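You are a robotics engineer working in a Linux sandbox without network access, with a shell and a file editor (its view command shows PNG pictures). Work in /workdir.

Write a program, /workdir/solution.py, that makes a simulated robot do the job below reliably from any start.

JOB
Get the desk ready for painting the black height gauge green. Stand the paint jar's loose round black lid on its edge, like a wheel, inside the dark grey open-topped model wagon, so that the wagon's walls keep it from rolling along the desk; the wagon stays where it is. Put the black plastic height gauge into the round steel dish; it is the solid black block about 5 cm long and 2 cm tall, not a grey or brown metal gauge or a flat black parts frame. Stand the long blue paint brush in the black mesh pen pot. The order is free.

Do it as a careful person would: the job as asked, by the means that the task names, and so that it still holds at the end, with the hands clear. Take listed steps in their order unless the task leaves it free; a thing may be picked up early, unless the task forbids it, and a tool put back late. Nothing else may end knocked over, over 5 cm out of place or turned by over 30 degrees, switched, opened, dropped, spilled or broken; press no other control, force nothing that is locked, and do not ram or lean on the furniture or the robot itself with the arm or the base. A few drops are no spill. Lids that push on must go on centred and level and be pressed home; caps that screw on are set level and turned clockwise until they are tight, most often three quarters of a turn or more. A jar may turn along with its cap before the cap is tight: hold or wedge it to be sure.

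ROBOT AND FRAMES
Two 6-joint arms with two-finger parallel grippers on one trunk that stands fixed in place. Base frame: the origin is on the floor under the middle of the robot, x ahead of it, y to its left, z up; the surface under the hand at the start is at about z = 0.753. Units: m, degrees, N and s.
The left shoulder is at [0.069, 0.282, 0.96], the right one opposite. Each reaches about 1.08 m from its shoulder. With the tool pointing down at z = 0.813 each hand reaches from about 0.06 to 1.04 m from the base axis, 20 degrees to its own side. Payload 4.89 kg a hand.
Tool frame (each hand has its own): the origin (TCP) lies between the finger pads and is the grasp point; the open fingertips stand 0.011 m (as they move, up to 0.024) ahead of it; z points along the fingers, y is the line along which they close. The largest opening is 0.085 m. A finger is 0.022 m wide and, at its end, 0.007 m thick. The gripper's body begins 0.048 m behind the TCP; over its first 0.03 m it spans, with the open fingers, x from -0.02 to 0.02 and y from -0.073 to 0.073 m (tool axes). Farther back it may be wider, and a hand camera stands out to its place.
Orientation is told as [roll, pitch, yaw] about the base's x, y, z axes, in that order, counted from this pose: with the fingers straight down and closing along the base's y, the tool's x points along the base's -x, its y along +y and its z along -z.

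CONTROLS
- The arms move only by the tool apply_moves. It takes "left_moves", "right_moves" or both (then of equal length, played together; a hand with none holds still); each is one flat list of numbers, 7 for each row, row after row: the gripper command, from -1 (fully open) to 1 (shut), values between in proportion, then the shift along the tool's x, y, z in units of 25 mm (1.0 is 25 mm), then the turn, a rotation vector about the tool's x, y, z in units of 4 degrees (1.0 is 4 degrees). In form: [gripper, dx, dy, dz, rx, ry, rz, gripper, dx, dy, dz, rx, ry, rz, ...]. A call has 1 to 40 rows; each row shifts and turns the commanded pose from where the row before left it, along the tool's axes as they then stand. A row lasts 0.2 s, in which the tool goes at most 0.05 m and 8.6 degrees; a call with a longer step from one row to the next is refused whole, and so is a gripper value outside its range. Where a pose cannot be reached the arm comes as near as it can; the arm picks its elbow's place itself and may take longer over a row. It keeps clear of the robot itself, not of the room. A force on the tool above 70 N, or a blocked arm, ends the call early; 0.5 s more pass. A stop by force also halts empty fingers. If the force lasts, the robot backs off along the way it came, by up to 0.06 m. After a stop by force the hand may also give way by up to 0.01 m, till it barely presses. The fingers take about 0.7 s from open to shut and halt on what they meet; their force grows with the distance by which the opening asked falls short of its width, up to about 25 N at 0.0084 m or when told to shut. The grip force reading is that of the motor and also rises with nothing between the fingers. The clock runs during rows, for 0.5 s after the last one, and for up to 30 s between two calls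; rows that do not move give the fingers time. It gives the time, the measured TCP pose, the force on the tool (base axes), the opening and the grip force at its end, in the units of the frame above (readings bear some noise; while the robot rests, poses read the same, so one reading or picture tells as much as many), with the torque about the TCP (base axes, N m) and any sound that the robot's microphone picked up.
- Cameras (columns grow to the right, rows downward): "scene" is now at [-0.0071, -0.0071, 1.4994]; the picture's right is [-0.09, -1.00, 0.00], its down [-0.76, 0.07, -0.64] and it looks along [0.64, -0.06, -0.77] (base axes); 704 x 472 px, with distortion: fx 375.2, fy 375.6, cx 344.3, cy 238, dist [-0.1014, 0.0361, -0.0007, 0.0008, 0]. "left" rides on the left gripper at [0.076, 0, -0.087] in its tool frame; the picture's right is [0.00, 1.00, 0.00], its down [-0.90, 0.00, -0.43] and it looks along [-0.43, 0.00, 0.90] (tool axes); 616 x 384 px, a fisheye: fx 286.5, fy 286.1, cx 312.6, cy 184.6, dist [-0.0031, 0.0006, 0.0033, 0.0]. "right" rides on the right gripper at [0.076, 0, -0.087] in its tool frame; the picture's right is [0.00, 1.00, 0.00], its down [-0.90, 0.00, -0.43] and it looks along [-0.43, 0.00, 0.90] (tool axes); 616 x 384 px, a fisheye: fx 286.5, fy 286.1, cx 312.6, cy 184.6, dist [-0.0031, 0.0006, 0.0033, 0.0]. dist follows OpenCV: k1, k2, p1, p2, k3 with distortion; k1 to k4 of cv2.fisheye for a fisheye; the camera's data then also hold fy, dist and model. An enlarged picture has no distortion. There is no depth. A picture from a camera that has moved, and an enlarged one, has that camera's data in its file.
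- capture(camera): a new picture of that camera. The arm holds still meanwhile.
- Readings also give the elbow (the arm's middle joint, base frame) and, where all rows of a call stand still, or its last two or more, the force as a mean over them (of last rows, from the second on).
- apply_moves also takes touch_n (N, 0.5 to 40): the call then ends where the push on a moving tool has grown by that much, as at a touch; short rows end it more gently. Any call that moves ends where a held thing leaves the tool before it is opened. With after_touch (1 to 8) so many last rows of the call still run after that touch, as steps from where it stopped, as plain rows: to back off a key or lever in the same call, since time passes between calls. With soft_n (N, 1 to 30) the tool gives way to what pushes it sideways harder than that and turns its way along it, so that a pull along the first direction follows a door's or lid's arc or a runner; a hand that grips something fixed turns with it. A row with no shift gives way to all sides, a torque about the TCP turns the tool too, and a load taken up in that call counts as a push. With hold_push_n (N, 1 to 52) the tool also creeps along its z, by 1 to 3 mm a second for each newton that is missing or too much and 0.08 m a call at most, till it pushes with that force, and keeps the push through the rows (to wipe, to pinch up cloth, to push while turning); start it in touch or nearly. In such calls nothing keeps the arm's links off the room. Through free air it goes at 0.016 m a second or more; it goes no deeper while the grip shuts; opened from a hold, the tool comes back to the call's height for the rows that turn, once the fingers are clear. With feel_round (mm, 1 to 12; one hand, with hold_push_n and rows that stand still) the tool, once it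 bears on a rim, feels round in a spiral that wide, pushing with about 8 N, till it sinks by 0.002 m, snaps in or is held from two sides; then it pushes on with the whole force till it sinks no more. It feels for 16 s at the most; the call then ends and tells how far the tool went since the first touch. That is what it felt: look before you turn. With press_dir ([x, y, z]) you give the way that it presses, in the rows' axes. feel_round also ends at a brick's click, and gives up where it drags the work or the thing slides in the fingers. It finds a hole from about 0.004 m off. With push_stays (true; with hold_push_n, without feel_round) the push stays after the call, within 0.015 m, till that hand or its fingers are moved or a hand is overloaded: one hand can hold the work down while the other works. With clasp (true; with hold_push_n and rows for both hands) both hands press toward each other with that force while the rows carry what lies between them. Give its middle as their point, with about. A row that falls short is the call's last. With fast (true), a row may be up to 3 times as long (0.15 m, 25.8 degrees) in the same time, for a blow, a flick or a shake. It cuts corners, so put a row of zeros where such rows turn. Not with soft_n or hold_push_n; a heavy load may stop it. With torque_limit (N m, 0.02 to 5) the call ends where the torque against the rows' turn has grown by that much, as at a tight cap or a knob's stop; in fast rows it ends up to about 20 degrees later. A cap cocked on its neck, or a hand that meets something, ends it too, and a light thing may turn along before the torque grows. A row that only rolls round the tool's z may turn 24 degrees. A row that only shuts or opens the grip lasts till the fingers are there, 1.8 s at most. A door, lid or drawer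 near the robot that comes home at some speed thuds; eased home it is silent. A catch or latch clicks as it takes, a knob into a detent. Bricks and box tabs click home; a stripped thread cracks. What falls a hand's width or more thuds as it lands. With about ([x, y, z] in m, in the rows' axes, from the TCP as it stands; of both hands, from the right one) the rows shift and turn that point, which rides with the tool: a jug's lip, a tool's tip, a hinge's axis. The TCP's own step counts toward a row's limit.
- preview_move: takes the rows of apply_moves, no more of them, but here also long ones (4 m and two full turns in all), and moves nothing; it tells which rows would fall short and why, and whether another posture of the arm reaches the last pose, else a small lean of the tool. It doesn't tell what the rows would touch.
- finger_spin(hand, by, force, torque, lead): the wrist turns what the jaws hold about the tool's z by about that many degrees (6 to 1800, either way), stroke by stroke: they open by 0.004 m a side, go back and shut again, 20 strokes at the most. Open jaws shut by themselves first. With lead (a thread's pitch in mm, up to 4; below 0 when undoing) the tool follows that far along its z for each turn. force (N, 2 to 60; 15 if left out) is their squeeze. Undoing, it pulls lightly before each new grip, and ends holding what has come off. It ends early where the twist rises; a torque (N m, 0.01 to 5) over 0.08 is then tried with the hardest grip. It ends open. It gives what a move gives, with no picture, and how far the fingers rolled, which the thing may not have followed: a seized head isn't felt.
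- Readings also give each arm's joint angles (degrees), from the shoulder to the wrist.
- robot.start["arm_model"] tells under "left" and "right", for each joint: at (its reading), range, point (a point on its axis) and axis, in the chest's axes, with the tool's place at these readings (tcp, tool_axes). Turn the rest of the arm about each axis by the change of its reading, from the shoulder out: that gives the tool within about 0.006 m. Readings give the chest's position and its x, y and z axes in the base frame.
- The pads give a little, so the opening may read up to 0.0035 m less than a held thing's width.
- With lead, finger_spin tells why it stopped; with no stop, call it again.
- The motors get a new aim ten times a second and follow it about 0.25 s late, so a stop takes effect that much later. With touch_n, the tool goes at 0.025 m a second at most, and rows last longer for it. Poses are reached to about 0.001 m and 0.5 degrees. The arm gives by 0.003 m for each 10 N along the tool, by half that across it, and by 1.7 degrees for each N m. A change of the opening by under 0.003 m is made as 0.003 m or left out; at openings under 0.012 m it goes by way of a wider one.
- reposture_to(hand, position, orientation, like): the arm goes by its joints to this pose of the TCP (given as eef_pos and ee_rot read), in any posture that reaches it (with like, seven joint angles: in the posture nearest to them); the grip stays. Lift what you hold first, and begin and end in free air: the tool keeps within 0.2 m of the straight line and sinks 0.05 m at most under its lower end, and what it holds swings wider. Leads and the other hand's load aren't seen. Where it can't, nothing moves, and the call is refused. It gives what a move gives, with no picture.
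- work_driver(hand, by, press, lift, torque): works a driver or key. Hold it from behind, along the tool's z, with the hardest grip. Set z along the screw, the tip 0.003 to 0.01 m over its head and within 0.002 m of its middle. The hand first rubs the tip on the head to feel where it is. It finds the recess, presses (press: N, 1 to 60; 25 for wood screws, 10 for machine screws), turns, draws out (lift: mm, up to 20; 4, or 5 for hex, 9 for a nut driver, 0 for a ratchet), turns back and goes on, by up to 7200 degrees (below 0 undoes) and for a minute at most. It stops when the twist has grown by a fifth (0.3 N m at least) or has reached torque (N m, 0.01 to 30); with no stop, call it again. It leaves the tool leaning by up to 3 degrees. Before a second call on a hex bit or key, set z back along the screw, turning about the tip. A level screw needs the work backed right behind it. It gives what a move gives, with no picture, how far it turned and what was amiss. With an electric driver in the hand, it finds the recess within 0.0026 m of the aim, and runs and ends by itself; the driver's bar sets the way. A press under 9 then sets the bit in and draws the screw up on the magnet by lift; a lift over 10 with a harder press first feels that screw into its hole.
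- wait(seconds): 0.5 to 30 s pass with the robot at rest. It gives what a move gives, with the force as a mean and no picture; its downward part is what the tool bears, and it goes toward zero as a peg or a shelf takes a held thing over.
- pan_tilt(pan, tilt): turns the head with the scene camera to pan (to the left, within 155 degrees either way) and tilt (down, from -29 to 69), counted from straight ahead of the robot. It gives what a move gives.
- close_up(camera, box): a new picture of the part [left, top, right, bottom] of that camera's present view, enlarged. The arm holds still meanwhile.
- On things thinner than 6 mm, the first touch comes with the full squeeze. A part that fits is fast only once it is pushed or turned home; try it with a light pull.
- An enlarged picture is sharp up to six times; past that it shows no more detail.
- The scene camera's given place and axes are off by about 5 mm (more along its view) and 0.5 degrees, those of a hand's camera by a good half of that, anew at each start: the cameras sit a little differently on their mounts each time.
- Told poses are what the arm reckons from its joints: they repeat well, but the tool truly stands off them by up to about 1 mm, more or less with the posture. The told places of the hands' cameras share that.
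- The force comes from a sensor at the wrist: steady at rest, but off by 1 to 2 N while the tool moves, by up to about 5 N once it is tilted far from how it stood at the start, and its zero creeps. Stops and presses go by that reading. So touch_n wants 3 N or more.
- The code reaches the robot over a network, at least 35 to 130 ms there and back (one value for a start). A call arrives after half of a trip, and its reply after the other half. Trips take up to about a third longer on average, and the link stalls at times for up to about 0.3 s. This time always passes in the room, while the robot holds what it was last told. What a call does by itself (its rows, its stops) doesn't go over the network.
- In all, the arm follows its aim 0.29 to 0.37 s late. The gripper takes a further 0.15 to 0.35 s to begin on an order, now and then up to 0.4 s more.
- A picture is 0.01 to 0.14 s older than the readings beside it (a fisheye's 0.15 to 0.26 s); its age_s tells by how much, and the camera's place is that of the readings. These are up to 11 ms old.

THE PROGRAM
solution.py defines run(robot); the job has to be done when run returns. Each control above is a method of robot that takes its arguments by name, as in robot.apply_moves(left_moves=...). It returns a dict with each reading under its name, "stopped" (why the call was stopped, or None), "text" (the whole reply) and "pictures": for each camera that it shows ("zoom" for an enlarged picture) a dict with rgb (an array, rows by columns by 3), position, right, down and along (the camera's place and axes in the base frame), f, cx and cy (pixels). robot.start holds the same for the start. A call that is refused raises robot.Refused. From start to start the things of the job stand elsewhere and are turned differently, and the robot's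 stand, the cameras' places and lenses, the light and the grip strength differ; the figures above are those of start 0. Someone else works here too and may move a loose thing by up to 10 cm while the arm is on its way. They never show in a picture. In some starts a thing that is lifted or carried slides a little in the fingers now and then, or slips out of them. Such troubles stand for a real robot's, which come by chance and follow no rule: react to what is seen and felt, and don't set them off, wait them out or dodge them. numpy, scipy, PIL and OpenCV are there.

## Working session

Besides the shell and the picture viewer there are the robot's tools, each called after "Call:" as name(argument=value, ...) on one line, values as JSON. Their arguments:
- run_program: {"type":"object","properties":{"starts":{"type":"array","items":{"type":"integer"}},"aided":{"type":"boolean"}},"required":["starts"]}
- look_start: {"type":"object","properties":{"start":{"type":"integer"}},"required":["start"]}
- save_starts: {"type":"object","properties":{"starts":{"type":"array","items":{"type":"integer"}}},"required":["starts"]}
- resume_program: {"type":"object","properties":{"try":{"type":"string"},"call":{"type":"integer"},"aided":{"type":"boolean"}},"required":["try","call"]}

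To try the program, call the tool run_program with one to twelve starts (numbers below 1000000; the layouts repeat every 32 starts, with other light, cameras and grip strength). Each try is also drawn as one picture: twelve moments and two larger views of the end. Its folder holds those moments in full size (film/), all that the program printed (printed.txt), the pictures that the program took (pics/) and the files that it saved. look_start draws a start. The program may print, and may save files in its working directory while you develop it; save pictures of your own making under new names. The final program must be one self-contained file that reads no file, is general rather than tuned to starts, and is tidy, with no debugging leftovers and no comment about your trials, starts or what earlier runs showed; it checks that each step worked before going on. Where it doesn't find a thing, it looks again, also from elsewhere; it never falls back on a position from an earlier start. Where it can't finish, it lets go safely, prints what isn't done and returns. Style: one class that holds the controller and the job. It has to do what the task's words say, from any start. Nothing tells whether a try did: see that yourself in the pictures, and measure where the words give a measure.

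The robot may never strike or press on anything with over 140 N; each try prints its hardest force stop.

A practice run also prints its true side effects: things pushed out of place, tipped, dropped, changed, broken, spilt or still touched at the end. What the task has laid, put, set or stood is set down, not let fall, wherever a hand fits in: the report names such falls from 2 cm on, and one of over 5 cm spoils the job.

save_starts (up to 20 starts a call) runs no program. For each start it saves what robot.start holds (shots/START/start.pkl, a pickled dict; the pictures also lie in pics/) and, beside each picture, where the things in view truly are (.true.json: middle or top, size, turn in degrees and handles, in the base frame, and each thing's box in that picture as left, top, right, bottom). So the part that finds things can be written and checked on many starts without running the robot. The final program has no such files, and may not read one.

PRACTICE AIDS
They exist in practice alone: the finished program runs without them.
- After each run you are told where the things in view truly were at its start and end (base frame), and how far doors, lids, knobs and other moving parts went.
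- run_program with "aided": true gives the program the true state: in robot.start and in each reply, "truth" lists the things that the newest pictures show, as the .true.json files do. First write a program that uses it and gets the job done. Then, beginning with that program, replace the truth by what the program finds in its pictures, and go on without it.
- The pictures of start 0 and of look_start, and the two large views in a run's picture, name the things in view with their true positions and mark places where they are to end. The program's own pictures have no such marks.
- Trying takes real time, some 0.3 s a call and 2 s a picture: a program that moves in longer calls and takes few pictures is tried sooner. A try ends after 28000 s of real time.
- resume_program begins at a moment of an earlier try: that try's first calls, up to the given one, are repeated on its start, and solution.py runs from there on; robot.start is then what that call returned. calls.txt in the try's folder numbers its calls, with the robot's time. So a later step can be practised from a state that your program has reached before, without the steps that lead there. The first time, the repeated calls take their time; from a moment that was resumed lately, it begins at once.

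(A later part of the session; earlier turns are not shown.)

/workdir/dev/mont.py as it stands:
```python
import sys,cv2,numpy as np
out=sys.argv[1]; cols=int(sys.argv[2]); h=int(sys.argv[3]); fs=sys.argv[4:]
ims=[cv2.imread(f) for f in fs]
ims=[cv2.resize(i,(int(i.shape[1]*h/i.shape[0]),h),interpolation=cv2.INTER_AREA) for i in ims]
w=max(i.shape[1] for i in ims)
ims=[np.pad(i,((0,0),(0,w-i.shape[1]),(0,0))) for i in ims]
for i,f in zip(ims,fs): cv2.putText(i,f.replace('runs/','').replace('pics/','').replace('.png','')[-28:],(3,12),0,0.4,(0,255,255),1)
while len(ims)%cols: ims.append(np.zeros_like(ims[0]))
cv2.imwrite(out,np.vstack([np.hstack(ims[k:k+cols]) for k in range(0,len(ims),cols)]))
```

View /workdir/view/a.png

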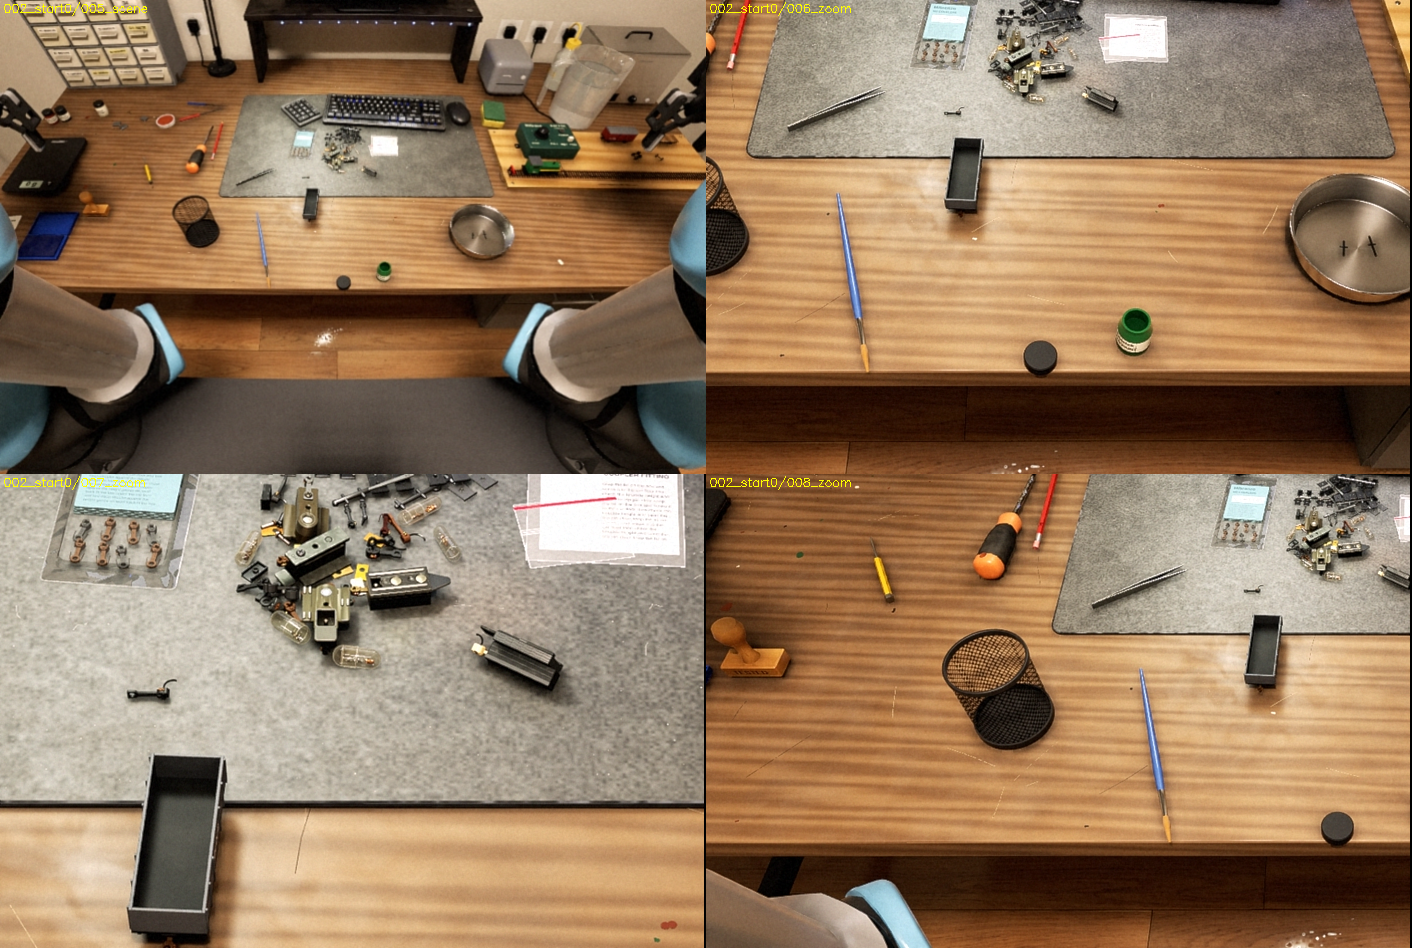

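View /workdir/view/b.png

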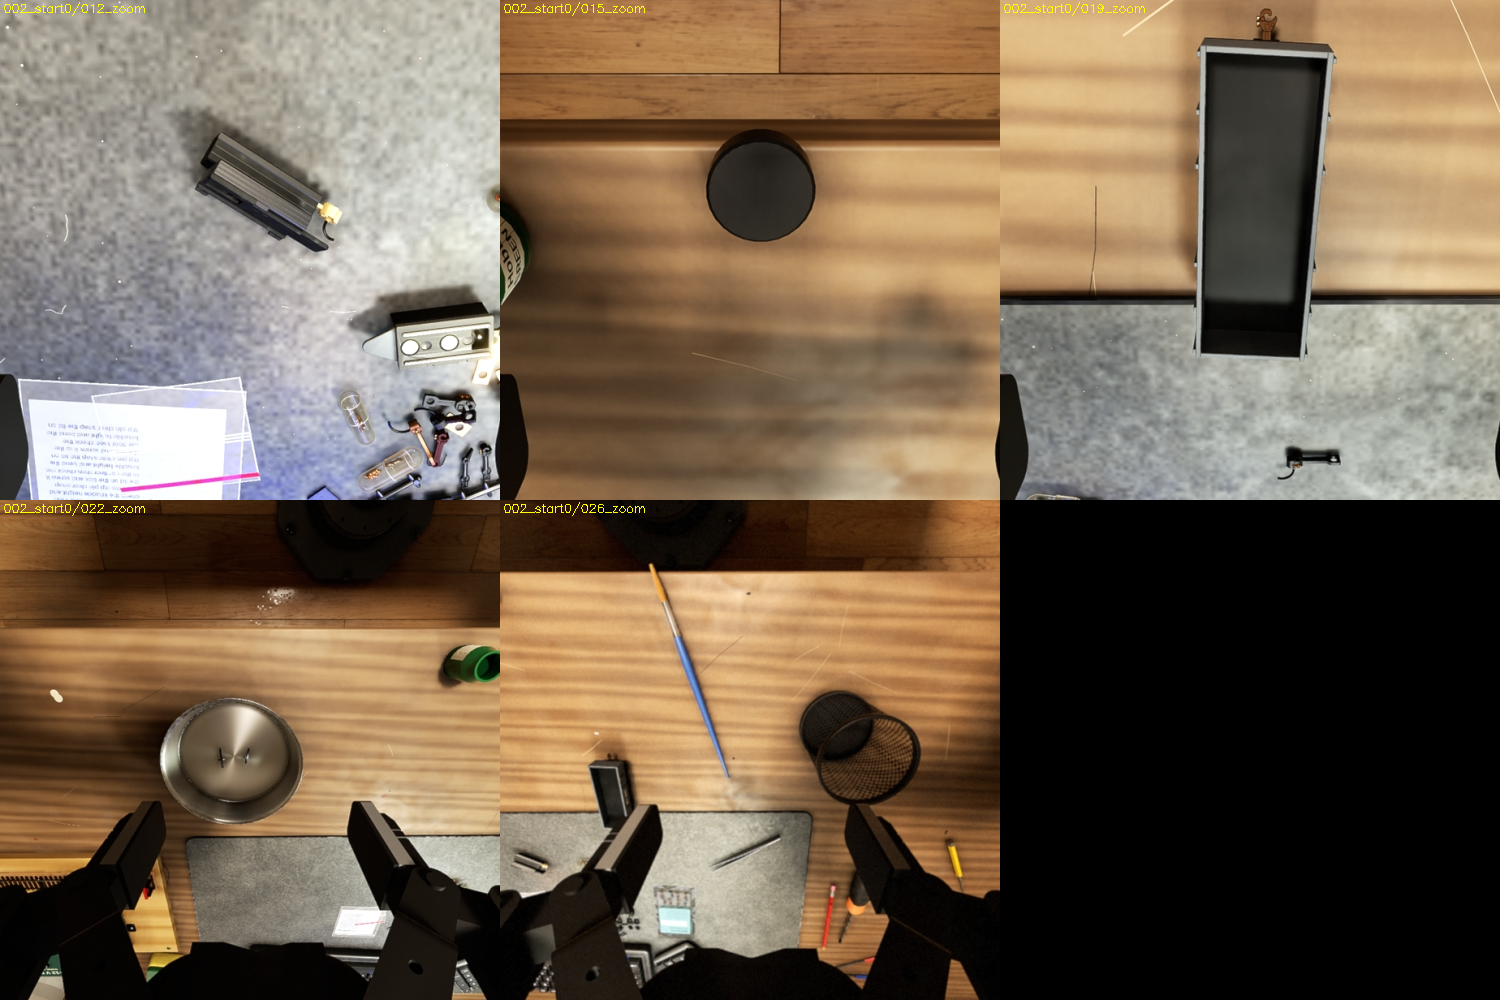

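View /workdir/view/c.png

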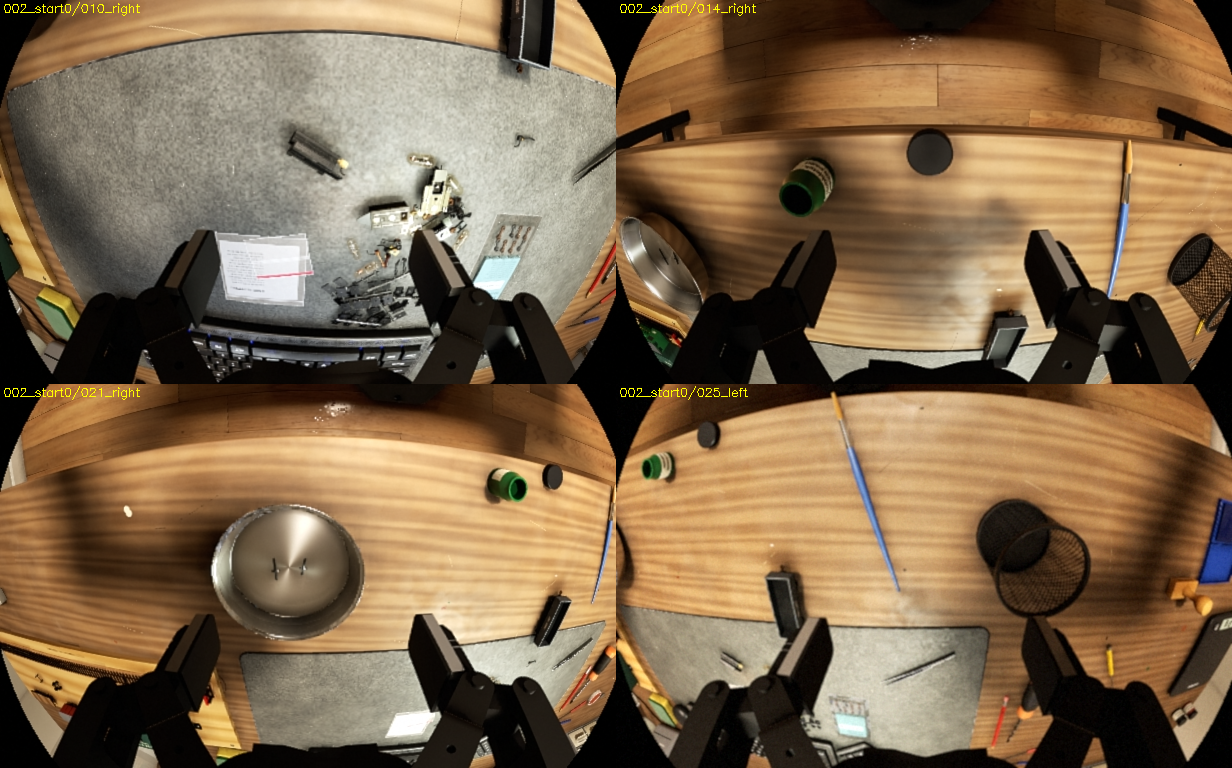

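```bash
cd /workdir; cat > solution.py <<'E'
import numpy as np, time
from scipy.spatial.transform import Rotation as Rot
R0=np.diag([-1.,1,-1])
def ori(r,p,y): return Rot.from_euler('xyz',[r,p,y],degrees=True).as_matrix()@R0
def tip(w): return 0.011+0.05715*(np.sqrt(1-(w/0.1143-0.094)**2)-0.760)
class J:
    def __init__(s,robot):
        s.r=robot; s.st=robot.start; s.g={'left':-1,'right':-1}
        s.T={t['name']:t for t in robot.start['truth']}
    def pose(s,h): return np.array(s.st[h+'_eef_pos']),ori(*s.st[h+'_ee_rot'])
    def rows(s,h,p,R,step=0.04,ang=8):
        p0,Ra=s.pose(h); rv=Rot.from_matrix(Ra.T@R).as_rotvec()
        n=int(max(1,np.ceil(np.linalg.norm(p-p0)/step),np.ceil(np.degrees(np.linalg.norm(rv))/ang)))
        out=[]
        for i in range(n):
            Ri=Ra@Rot.from_rotvec(rv*i/n).as_matrix()
            out+=[s.g[h],*(Ri.T@(p-p0)/n/0.025),*(np.degrees(rv)/n/4)]
        return [float(v) for v in out]
    def show(s,h,tag=''):
        print(tag,h,s.st['time_s'],s.st[h+'_eef_pos'],s.st[h+'_ee_rot'],'F',s.st[h+'_force'],'w',s.st[h+'_opening'],s.st[h+'_grasp_force'],s.st[h+'_joint angles'],s.st['stopped'])
    def go(s,h,p,R,step=0.04,still=2,**k):
        s.st=s.r.apply_moves(**{h+'_moves':s.rows(h,np.array(p),R,step)+[s.g[h],0,0,0,0,0,0]*still},**k)
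        s.show(h,'go %s'%np.round(p,4))
    def grip(s,h,w):
        s.g[h]=1-2*w/0.085
        s.st=s.r.apply_moves(**{h+'_moves':[s.g[h],0,0,0,0,0,0]}); s.show(h,'grip %s'%w)
    def wait(s,h,t=0.5):
        s.st=s.r.wait(seconds=t); s.show(h,'wait')
    def truth(s,n):
        r=s.r.capture(camera='scene'); print([t for t in r['truth'] if t['name'] in n])
def run(robot):
    j=J(robot); T=j.T; A,B='right','left'
    c=np.array(T['green paint lid']['centre'])
    j.go(A,[0.45,-0.2,0.86],ori(0,0,0),step=0.048,still=0)
    j.st=robot.apply_moves(right_moves=[-1,0,0,0,0,0,0]); j.show(A,'zero'); j.wait(A); j.wait(A)
    for w in (0.085,0.05,0.03,0.0):
        j.grip(A,w); j.go(A,[0.42,-0.18,0.75+tip(w)+0.008],ori(0,0,0))
        j.go(A,[0.42,-0.18,0.75+tip(w)-0.006],ori(0,0,0),step=0.001,still=0,touch_n=3); print(j.st['text'][:300]); j.wait(A); print('  expected',0.75+tip(w))
        j.go(A,[0.42,-0.18,0.80],ori(0,0,0))
    j.grip(A,0.052)
    j.go(A,[0.42,-0.18,0.87],ori(0,0,0))
    j.go(A,[c[0],c[1],0.87],ori(0,0,90))
    j.go(A,[c[0],c[1],0.79],ori(0,0,90))
    j.go(A,[c[0],c[1],0.751+tip(0.032)],ori(0,0,90),step=0.005)
    j.grip(A,0); j.wait(A)
    j.go(A,[c[0],c[1],0.82],ori(0,0,90),step=0.01)
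    robot.close_up(camera=A,box=[210,150,410,350])
    H=np.array([0.48,0.0,0.84]); s=np.sqrt(.5)
    za=np.array([0,s,-s]); zb=np.array([0,-s,-s])
    xa=zb; RA=np.c_[xa,np.cross(za,xa),za]
    RB=np.c_[np.cross(-za,zb),-za,zb]
    if RB[0,0]>0: RB=RB@np.diag([-1,-1,1])
    print(RA,RB)
    j.go(A,H-za*(tip(0.032)-0.0045),RA,step=0.02)
    j.grip(B,0.024)
    j.go(B,H-zb*(tip(0.011)+0.05),RB)
    robot.close_up(camera=B,box=[210,100,410,300]); robot.close_up(camera=A,box=[210,150,410,350])
    j.go(B,H-zb*(tip(0.011)+0.002),RB,step=0.005,touch_n=5)
    robot.close_up(camera=B,box=[210,150,410,350]); robot.close_up(camera=A,box=[210,150,410,350]); robot.capture(camera='scene')
    j.grip(B,0); j.wait(B); j.show(A)
    j.grip(A,0.05)
    p,R=j.pose(A); j.go(A,p-za*0.06,R,step=0.01); j.show(B)
    j.go(A,[0.45,-0.4,1.0],ori(0,0,0))
    w=T['open wagon floor']; yaw=w['yaw']; f=np.array(w['top'])
    z=f[2]+0.018+tip(0.011)
    j.go(B,[f[0],f[1],z+0.06],ori(0,0,yaw),step=0.02)
    robot.close_up(camera=B,box=[190,90,430,330])
    j.go(B,[f[0],f[1],z+0.006],ori(0,0,yaw),step=0.008)
    robot.close_up(camera=B,box=[190,90,430,330])
    j.go(B,[f[0],f[1],z-0.004],ori(0,0,yaw),step=0.0007,still=0,touch_n=3); j.wait(B); print('expected',z)
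    j.grip(B,0.024)
    j.go(B,[f[0],f[1],z+0.06],ori(0,0,yaw),step=0.01)
    robot.close_up(camera=B,box=[190,90,430,330])
    j.wait(B,3); j.truth(['green paint lid','open wagon'])
E
```

```text
(no output)
```

Call:
run_program(starts=[0], aided=true)

```text
start 0: the program ran to its end; ended at 88 s after 58 calls; force stops 0; side effects: none; picture: runs/003_start0/film.png
truly, at the start (base frame, m): green paint lid middle [0.382, 0.0, 0.755], turned -90.0 degrees; open wagon floor top [0.597, 0.081, 0.765], turned -3.0 degrees; black height gauge middle [0.72, -0.07, 0.763], turned 57.0 degrees; dish top [0.504, -0.324, 0.764], turned -31.0 degrees; art brush middle [0.475, 0.19, 0.755], turned -165.0 degrees; pen pot middle [0.517, 0.343, 0.799], turned -153.0 degrees; tweezers middle [0.703, 0.234, 0.757], turned -58.0 degrees; tweezers leg middle [0.705, 0.239, 0.757], turned to -0.0 degrees (shut 0.0, open 5.0); sprue offcut middle [0.502, -0.309, 0.765], turned -11.0 degrees; desk lamp head middle [0.966, 0.179, 1.17], turned to -0.0 degrees (shut -25.0, open 50.0); sprue offcut middle [0.505, -0.339, 0.765], turned 4.0 degrees; steel parts dish middle [0.504, -0.324, 0.771], turned -31.0 degrees; cross screwdriver middle [0.82, 0.41, 0.765], turned -4.0 degrees; open wagon middle [0.597, 0.081, 0.767], turned -3.0 degrees; model shunter middle [0.71, -0.535, 0.794], turned -90.0 degrees; small screwdriver middle [0.74, 0.555, 0.754], turned 28.0 degrees
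truly, at the end (base frame, m): green paint lid middle [0.598, 0.081, 0.781], turned 177.0 degrees; open wagon floor top [0.596, 0.081, 0.765], turned -3.0 degrees; black height gauge middle [0.72, -0.07, 0.763], turned 57.0 degrees; dish top [0.504, -0.324, 0.764], turned -31.0 degrees; art brush middle [0.475, 0.19, 0.755], turned -165.0 degrees; pen pot middle [0.517, 0.343, 0.799], turned -153.0 degrees; open wagon middle [0.596, 0.081, 0.767], turned -3.0 degrees; trip pin coupler middle [0.702, 0.099, 0.756], turned -90.0 degrees; spring capsule middle [0.743, 0.038, 0.758], turned -42.0 degrees; scratched height gauge middle [0.745, 0.019, 0.759], turned 180.0 degrees; coupler head middle [0.756, 0.044, 0.757], turned 138.0 degrees; whisker coupler middle [0.752, 0.035, 0.755], turned 26.0 degrees; whisker coupler middle [0.765, 0.041, 0.76], turned 95.0 degrees; spacer block middle [0.765, 0.051, 0.754], turned -32.0 degrees; plain shank coupler middle [0.763, 0.039, 0.758], turned -73.0 degrees; plastic coupler middle [0.77, 0.054, 0.757], turned -100.0 degrees
truly, parts that move: tweezers leg turns from 0 (shut) to 5 (open) degrees: -0 at the start, -0 to -0 on the way, -0 at the end; desk lamp head turns from -25 (shut) to 50 (open) degrees: -0 at the start, -0 to -0 on the way, -0 at the end
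9, -0.3] w 0.0111 25.1 [12.3, 23.5, 0.0, 127.2, 163.1, 46.0, 17.5] None
wait left 63.9 [0.4805, 0.0191, 0.859] [-45.3, 0.0, 0.2] F [0.7, -0.7, -0.3] w 0.0111 24.8 [12.3, 23.5, 0.0, 127.2, 163.1, 46.0, 17.5] None
 right 63.9 [0.4793, -0.0129, 0.8535] [-0.1, -44.9, 90.1] F [-1.9, -0.6, 0.3] w 0.0321 25.0 [13.2, 24.5, 0.0, 126.8, 164.1, 46.6, -71.8] None
grip 0.05 right 65.2 [0.4793, -0.0129, 0.8536] [-0.1, -44.9, 90.1] F [-2.3, -0.3, -0.3] w 0.0501 0.1 [13.2, 24.5, 0.0, 126.8, 164.1, 46.6, -71.8] None
go [ 0.4793 -0.0553  0.896 ] right 67.5 [0.4794, -0.0557, 0.8965] [-0.1, -44.9, 90.1] F [-2.0, -0.6, -0.5] w 0.0501 0.0 [7.9, 15.1, 0.0, 128.6, 151.5, 45.6, -79.0] None
 left 67.5 [0.4805, 0.0191, 0.859] [-45.2, 0.0, 0.3] F [1.1, -0.6, -0.5] w 0.0108 24.7 [12.3, 23.5, 0.0, 127.2, 163.0, 46.1, 17.6] None
go [ 0.45 -0.4   1.  ] right 71.2 [0.4491, -0.3999, 0.9995] [0.1, -0.3, 0.0] F [-0.3, 0.6, -0.4] w 0.0501 0.0 [-17.3, -14.3, 0.0, 123.7, 109.7, 89.8, -17.3] None
go [0.597  0.081  0.8677] left 73.7 [0.5971, 0.0802, 0.8677] [-0.1, -0.1, -3.5] F [-0.2, -0.1, 0.1] w 0.0108 24.8 [20.1, 28.0, 0.0, 97.1, 125.3, 89.9, 16.6] None
go [0.597  0.081  0.8137] left 76.2 [0.5972, 0.0814, 0.8139] [-0.2, -0.1, -3.0] F [-0.1, 0.1, 0.2] w 0.0108 24.7 [20.0, 32.6, 0.0, 99.5, 132.2, 89.9, 17.0] None
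go [0.597  0.081  0.8037] left 79.1 [0.5977, 0.0812, 0.8085] [0.2, 0.2, -2.6] F [0.0, 0.0, 0.9] w 0.0108 24.4 [20.1, 33.3, 0.0, 99.2, 132.1, 90.1, 17.5] stopped in row 11 (left hand): the force on the tool changed by as much as was asked; the commanded pose now lies on the row's line, as far along as the tool got
wait left 80.2 [0.5969, 0.081, 0.8087] [0.2, 0.2, -2.6] F [0.0, 0.1, 0.1] w 0.0108 24.2 [20.1, 33.2, 0.0, 99.3, 132.2, 90.1, 17.5] None
expected 0.8077158568816231
grip 0.024 left 81.8 [0.5969, 0.081, 0.8087] [0.2, 0.2, -2.6] F [0.1, 0.0, 0.3] w 0.024 0.0 [20.1, 33.2, 0.0, 99.3, 132.2, 90.1, 17.5] None
go [0.597  0.081  0.8677] left 84.2 [0.5972, 0.0809, 0.8675] [0.2, 0.1, -3.1] F [0.0, 0.4, -0.4] w 0.024 0.0 [20.1, 28.2, 0.0, 96.8, 124.8, 90.1, 17.0] None
wait left 87.7 [0.5972, 0.0809, 0.8675] [0.2, 0.1, -3.1] F [-0.2, 0.7, -0.2] w 0.024 0.2 [20.1, 28.2, 0.0, 96.8, 124.9, 90.1, 17.0] None
[{'name': 'green paint lid', 'centre': [0.598, 0.081, 0.781], 'size': [0.032, 0.032, 0.011], 'yaw': 177.0, 'tilt': 90, 'foot_top_z': [0.763, 0.799]}, {'name': 'open wagon', 'centre': [0.596, 0.081, 0.767], 'size': [0.101, 0.032, 0.025], 'yaw': -3.0, 'tilt': 0, 'foot_top_z': [0.754, 0.779]}]
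```

```bash
cd /workdir; D=$(ls -d runs/* | tail -1); echo $D; grep -v -E "^(left_|right_|time_s|chest|head)" $D/printed.txt | cut -c1-260; ls $D/pics/*zoom.png
```

```text
runs/003_start0
go [ 0.45 -0.2   0.86] right 2.1 [0.45, -0.1992, 0.8606] [0.0, -0.1, 0.0] F [0.0, 0.2, -0.2] w 0.0852 0.0 [12.1, 7.1, 0.0, 128.4, 135.6, 90.1, 12.2] None
zero right 3.0 [0.45, -0.1992, 0.8606] [0.1, -0.1, 0.0] F [-0.3, 0.1, -0.2] w 0.0852 0.0 [12.1, 7.1, 0.0, 128.4, 135.5, 90.0, 12.1] None
wait right 4.0 [0.45, -0.1992, 0.8606] [0.1, -0.1, 0.0] F [0.1, 0.1, -0.4] w 0.0852 0.0 [12.1, 7.1, 0.0, 128.4, 135.5, 90.0, 12.1] None
wait right 5.1 [0.45, -0.1992, 0.8606] [0.1, -0.1, 0.0] F [-0.2, 0.3, 0.1] w 0.0852 0.0 [12.1, 7.1, 0.0, 128.4, 135.5, 90.0, 12.1] None
grip 0.085 right 6.0 [0.45, -0.1992, 0.8606] [0.1, -0.1, 0.0] F [0.0, 0.2, 0.0] w 0.0852 0.2 [12.1, 7.1, 0.0, 128.4, 135.5, 90.0, 12.1] None
go [ 0.42  -0.18   0.769] right 7.7 [0.4198, -0.1803, 0.7692] [0.1, -0.1, 0.0] F [0.0, 0.1, -0.4] w 0.0852 0.0 [15.6, 18.8, 0.0, 134.9, 153.8, 90.0, 15.6] None
go [ 0.42  -0.18   0.755] right 10.5 [0.42, -0.1804, 0.7607] [0.0, 0.0, 0.0] F [-0.3, -0.2, 0.8] w 0.0852 0.2 [15.6, 20.2, 0.0, 135.0, 155.3, 90.0, 15.6] stopped in row 11 (right hand): the force on the tool changed by as much as was asked; the commanded pose 
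wait right 11.6 [0.42, -0.1804, 0.7607] [0.0, -0.1, 0.0] F [-0.4, -0.1, 0.7] w 0.0852 0.2 [15.6, 20.2, 0.0, 135.0, 155.3, 90.0, 15.6] None
  expected 0.7610129969225722
go [ 0.42 -0.18  0.8 ] right 12.8 [0.4202, -0.1794, 0.8] [0.0, 0.1, 0.0] F [-0.3, 0.2, -0.4] w 0.0852 0.1 [15.7, 13.8, 0.0, 133.7, 147.4, 90.0, 15.7] None
grip 0.05 right 14.5 [0.4203, -0.1794, 0.8] [0.0, 0.1, 0.0] F [0.0, 0.4, -0.5] w 0.0504 0.0 [15.7, 13.8, 0.0, 133.6, 147.4, 90.0, 15.7] None
go [ 0.42   -0.18    0.7792] right 15.8 [0.4194, -0.1803, 0.7796] [0.0, 0.1, 0.0] F [0.0, 0.4, -0.3] w 0.0504 0.1 [15.6, 17.0, 0.0, 134.6, 151.5, 90.0, 15.6] None
go [ 0.42   -0.18    0.7652] right 18.6 [0.4195, -0.1804, 0.7711] [0.0, 0.1, 0.0] F [0.0, 0.2, 0.6] w 0.0504 0.1 [15.6, 18.4, 0.0, 134.8, 153.2, 90.0, 15.6] stopped in row 11 (right hand): the force on the tool changed by as much as was asked; the commanded po
wait right 19.6 [0.4195, -0.1804, 0.7711] [0.0, 0.1, 0.0] F [0.2, 0.4, 0.3] w 0.0504 0.0 [15.6, 18.5, 0.0, 134.8, 153.2, 90.0, 15.6] None
  expected 0.7712397183506975
go [ 0.42 -0.18  0.8 ] right 20.9 [0.4202, -0.1797, 0.7994] [0.0, 0.1, 0.0] F [0.1, 0.1, -0.7] w 0.0504 0.1 [15.7, 13.9, 0.0, 133.7, 147.5, 90.0, 15.7] None
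grip 0.03 right 22.2 [0.4203, -0.1797, 0.7994] [0.0, 0.1, 0.0] F [-0.1, 0.1, -0.5] w 0.0303 0.0 [15.7, 13.9, 0.0, 133.7, 147.5, 90.0, 15.7] None
go [ 0.42   -0.18    0.7819] right 23.5 [0.4194, -0.1808, 0.782] [0.0, 0.1, 0.0] F [-0.2, 0.5, 0.7] w 0.0303 0.0 [15.6, 16.6, 0.0, 134.5, 151.0, 90.0, 15.6] None
go [ 0.42   -0.18    0.7679] right 26.4 [0.4197, -0.1794, 0.7735] [0.0, 0.1, 0.0] F [-0.7, -0.6, 0.5] w 0.0303 0.1 [15.7, 18.1, 0.0, 134.6, 152.6, 90.0, 15.7] stopped in row 12 (right hand): the force on the tool changed by as much as was asked; the commanded 
wait right 27.5 [0.4198, -0.1793, 0.7735] [0.0, 0.1, 0.0] F [-0.5, -0.3, 0.1] w 0.0303 0.0 [15.7, 18.1, 0.0, 134.6, 152.6, 90.0, 15.7] None
  expected 0.7738991699941518
go [ 0.42 -0.18  0.8 ] right 28.8 [0.4199, -0.1792, 0.7999] [0.0, -0.4, 0.0] F [-0.1, 0.2, -0.7] w 0.0303 0.1 [15.8, 13.7, 0.0, 134.0, 148.2, 90.2, 15.8] None
grip 0.0 right 30.3 [0.4199, -0.1792, 0.7999] [0.0, -0.4, 0.0] F [-0.1, 0.2, -0.2] w 0.0 18.8 [15.8, 13.7, 0.0, 134.0, 148.2, 90.2, 15.8] None
go [ 0.42   -0.18    0.7825] right 31.6 [0.42, -0.1806, 0.7822] [0.0, 0.1, 0.0] F [-0.9, -0.4, 0.1] w 0.0 18.3 [15.6, 16.6, 0.0, 134.4, 151.0, 90.0, 15.6] None
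go [ 0.42   -0.18    0.7685] right 34.2 [0.4202, -0.1806, 0.7743] [0.0, 0.1, 0.0] F [-0.6, 0.5, 0.4] w 0.0 18.1 [15.6, 18.0, 0.0, 134.6, 152.6, 90.0, 15.6] stopped in row 11 (right hand): the force on the tool changed by as much as was asked; the commanded pos
wait right 35.3 [0.4202, -0.1805, 0.7743] [0.0, 0.1, 0.0] F [-0.6, 0.6, 0.2] w 0.0 18.5 [15.6, 18.0, 0.0, 134.6, 152.6, 90.0, 15.6] None
  expected 0.7744629510746401
go [ 0.42 -0.18  0.8 ] right 36.6 [0.4203, -0.1808, 0.8003] [0.0, 0.1, 0.0] F [-0.6, 0.5, -0.7] w 0.0 18.4 [15.5, 13.7, 0.0, 133.8, 147.5, 90.0, 15.5] None
grip 0.052 right 38.3 [0.4203, -0.1808, 0.8002] [0.0, 0.1, 0.0] F [-0.8, 0.1, -0.8] w 0.0519 0.0 [15.5, 13.7, 0.0, 133.8, 147.5, 90.0, 15.5] None
go [ 0.42 -0.18  0.87] right 39.8 [0.419, -0.1793, 0.8697] [0.0, 0.0, 0.0] F [-0.9, 0.5, 0.0] w 0.0519 0.1 [15.8, 3.9, 0.0, 130.0, 133.9, 90.0, 15.8] None
go [0.382 0.    0.87 ] right 43.2 [0.3823, -0.0, 0.8689] [-0.3, 0.2, 90.0] F [0.0, 0.4, -0.4] w 0.0519 0.0 [38.0, 16.0, 0.0, 115.1, 131.2, 90.4, -52.0] None
go [0.382 0.    0.79 ] right 44.7 [0.3818, -0.0004, 0.7902] [0.1, 0.1, 90.0] F [0.2, 0.5, 0.1] w 0.0519 0.0 [37.8, 24.6, 0.0, 118.5, 143.0, 90.0, -52.2] None
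go [0.382  0.     0.7747] right 46.6 [0.3824, 0.0006, 0.7744] [0.1, 0.1, 90.0] F [-0.4, -0.1, 0.4] w 0.0519 0.0 [37.9, 26.7, 0.0, 118.7, 145.2, 90.0, -52.1] None
grip 0 right 47.9 [0.3823, 0.0005, 0.7745] [0.1, -0.1, 90.0] F [0.1, 0.3, 0.2] w 0.0321 24.2 [37.8, 26.7, 0.0, 118.9, 145.5, 89.9, -52.2] None
wait right 49.0 [0.3823, 0.0005, 0.7745] [0.1, -0.1, 90.0] F [-0.3, 0.2, 0.5] w 0.0321 24.7 [37.8, 26.7, 0.0, 118.9, 145.5, 89.8, -52.2] None
go [0.382 0.    0.82 ] right 51.1 [0.3821, -0.0004, 0.8202] [0.1, -0.1, 90.0] F [-0.6, 0.3, 0.0] w 0.0321 24.6 [37.7, 21.1, 0.0, 117.6, 138.6, 89.8, -52.2] None
[[ 0.         -1.          0.        ]
 [-0.70710678  0.          0.70710678]
 [-0.70710678 -0.         -0.70710678]] [[-1.          0.          0.        ]
 [ 0.          0.70710678 -0.70710678]
 [ 0.         -0.70710678 -0.70710678]]
go [ 0.48   -0.0136  0.8536] right 53.4 [0.4794, -0.013, 0.8537] [-0.2, -44.9, 90.1] F [-2.2, -0.6, 0.2] w 0.0321 24.7 [13.2, 24.5, 0.0, 126.8, 164.3, 46.6, -71.7] None
grip 0.024 left 55.1 [0.6153, 0.3204, 1.1039] [0.0, 0.0, 0.0] F [-0.1, -0.2, -0.1] w 0.0243 0.0 [-3.6, 7.8, 0.0, 87.4, 95.2, 90.0, -3.6] None
go [0.48   0.0528 0.8928] left 58.2 [0.4805, 0.0532, 0.8931] [-44.8, 0.0, -0.2] F [1.2, -0.7, -0.2] w 0.0243 0.1 [8.3, 15.9, 0.0, 128.3, 152.1, 45.8, 11.3] None
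go [0.48   0.0189 0.8589] left 61.4 [0.4805, 0.0191, 0.859] [-45.2, 0.0, 0.3] F [0.9, -0.8, -0.6] w 0.0243 0.0 [12.3, 23.5, 0.0, 127.2, 163.0, 46.1, 17.6] None
grip 0 left 62.9 [0.4805, 0.0191, 0.859] [-45.3, 0.0, 0.2] F [0.9, -0.9, -0.3] w 0.0111 25.1 [12.3, 23.5, 0.0, 127.2, 163.1, 46.0, 17.5] None
wait left 63.9 [0.4805, 0.0191, 0.859] [-45.3, 0.0, 0.2] F [0.7, -0.7, -0.3] w 0.0111 24.8 [12.3, 23.5, 0.0, 127.2, 163.1, 46.0, 17.5] None
 right 63.9 [0.4793, -0.0129, 0.8535] [-0.1, -44.9, 90.1] F [-1.9, -0.6, 0.3] w 0.0321 25.0 [13.2, 24.5, 0.0, 126.8, 164.1, 46.6, -71.8] None
grip 0.05 right 65.2 [0.4793, -0.0129, 0.8536] [-0.1, -44.9, 90.1] F [-2.3, -0.3, -0.3] w 0.0501 0.1 [13.2, 24.5, 0.0, 126.8, 164.1, 46.6, -71.8] None
go [ 0.4793 -0.0553  0.896 ] right 67.5 [0.4794, -0.0557, 0.8965] [-0.1, -44.9, 90.1] F [-2.0, -0.6, -0.5] w 0.0501 0.0 [7.9, 15.1, 0.0, 128.6, 151.5, 45.6, -79.0] None
 left 67.5 [0.4805, 0.0191, 0.859] [-45.2, 0.0, 0.3] F [1.1, -0.6, -0.5] w 0.0108 24.7 [12.3, 23.5, 0.0, 127.2, 163.0, 46.1, 17.6] None
go [ 0.45 -0.4   1.  ] right 71.2 [0.4491, -0.3999, 0.9995] [0.1, -0.3, 0.0] F [-0.3, 0.6, -0.4] w 0.0501 0.0 [-17.3, -14.3, 0.0, 123.7, 109.7, 89.8, -17.3] None
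go [0.597  0.081  0.8677] left 73.7 [0.5971, 0.0802, 0.8677] [-0.1, -0.1, -3.5] F [-0.2, -0.1, 0.1] w 0.0108 24.8 [20.1, 28.0, 0.0, 97.1, 125.3, 89.9, 16.6] None
go [0.597  0.081  0.8137] left 76.2 [0.5972, 0.0814, 0.8139] [-0.2, -0.1, -3.0] F [-0.1, 0.1, 0.2] w 0.0108 24.7 [20.0, 32.6, 0.0, 99.5, 132.2, 89.9, 17.0] None
go [0.597  0.081  0.8037] left 79.1 [0.5977, 0.0812, 0.8085] [0.2, 0.2, -2.6] F [0.0, 0.0, 0.9] w 0.0108 24.4 [20.1, 33.3, 0.0, 99.2, 132.1, 90.1, 17.5] stopped in row 11 (left hand): the force on the tool changed by as much as was asked; the commanded pose no
wait left 80.2 [0.5969, 0.081, 0.8087] [0.2, 0.2, -2.6] F [0.0, 0.1, 0.1] w 0.0108 24.2 [20.1, 33.2, 0.0, 99.3, 132.2, 90.1, 17.5] None
expected 0.8077158568816231
grip 0.024 left 81.8 [0.5969, 0.081, 0.8087] [0.2, 0.2, -2.6] F [0.1, 0.0, 0.3] w 0.024 0.0 [20.1, 33.2, 0.0, 99.3, 132.2, 90.1, 17.5] None
go [0.597  0.081  0.8677] left 84.2 [0.5972, 0.0809, 0.8675] [0.2, 0.1, -3.1] F [0.0, 0.4, -0.4] w 0.024 0.0 [20.1, 28.2, 0.0, 96.8, 124.8, 90.1, 17.0] None
wait left 87.7 [0.5972, 0.0809, 0.8675] [0.2, 0.1, -3.1] F [-0.2, 0.7, -0.2] w 0.024 0.2 [20.1, 28.2, 0.0, 96.8, 124.9, 90.1, 17.0] None
[{'name': 'green paint lid', 'centre': [0.598, 0.081, 0.781], 'size': [0.032, 0.032, 0.011], 'yaw': 177.0, 'tilt': 90, 'foot_top_z': [0.763, 0.799]}, {'name': 'open wagon', 'centre': [0.596, 0.081, 0.767], 'size': [0.101, 0.032, 0.025], 'yaw': -3.0, 'tilt': 0,
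runs/003_start0/pics/042_zoom.png
runs/003_start0/pics/047_zoom.png
runs/003_start0/pics/048_zoom.png
runs/003_start0/pics/050_zoom.png
runs/003_start0/pics/051_zoom.png
runs/003_start0/pics/061_zoom.png
runs/003_start0/pics/063_zoom.png
runs/003_start0/pics/070_zoom.png
```

```bash
cd /workdir; P=runs/003_start0/pics; python3 dev/mont.py view/a.png 4 380 $P/*zoom.png
```

```text
(no output)
```

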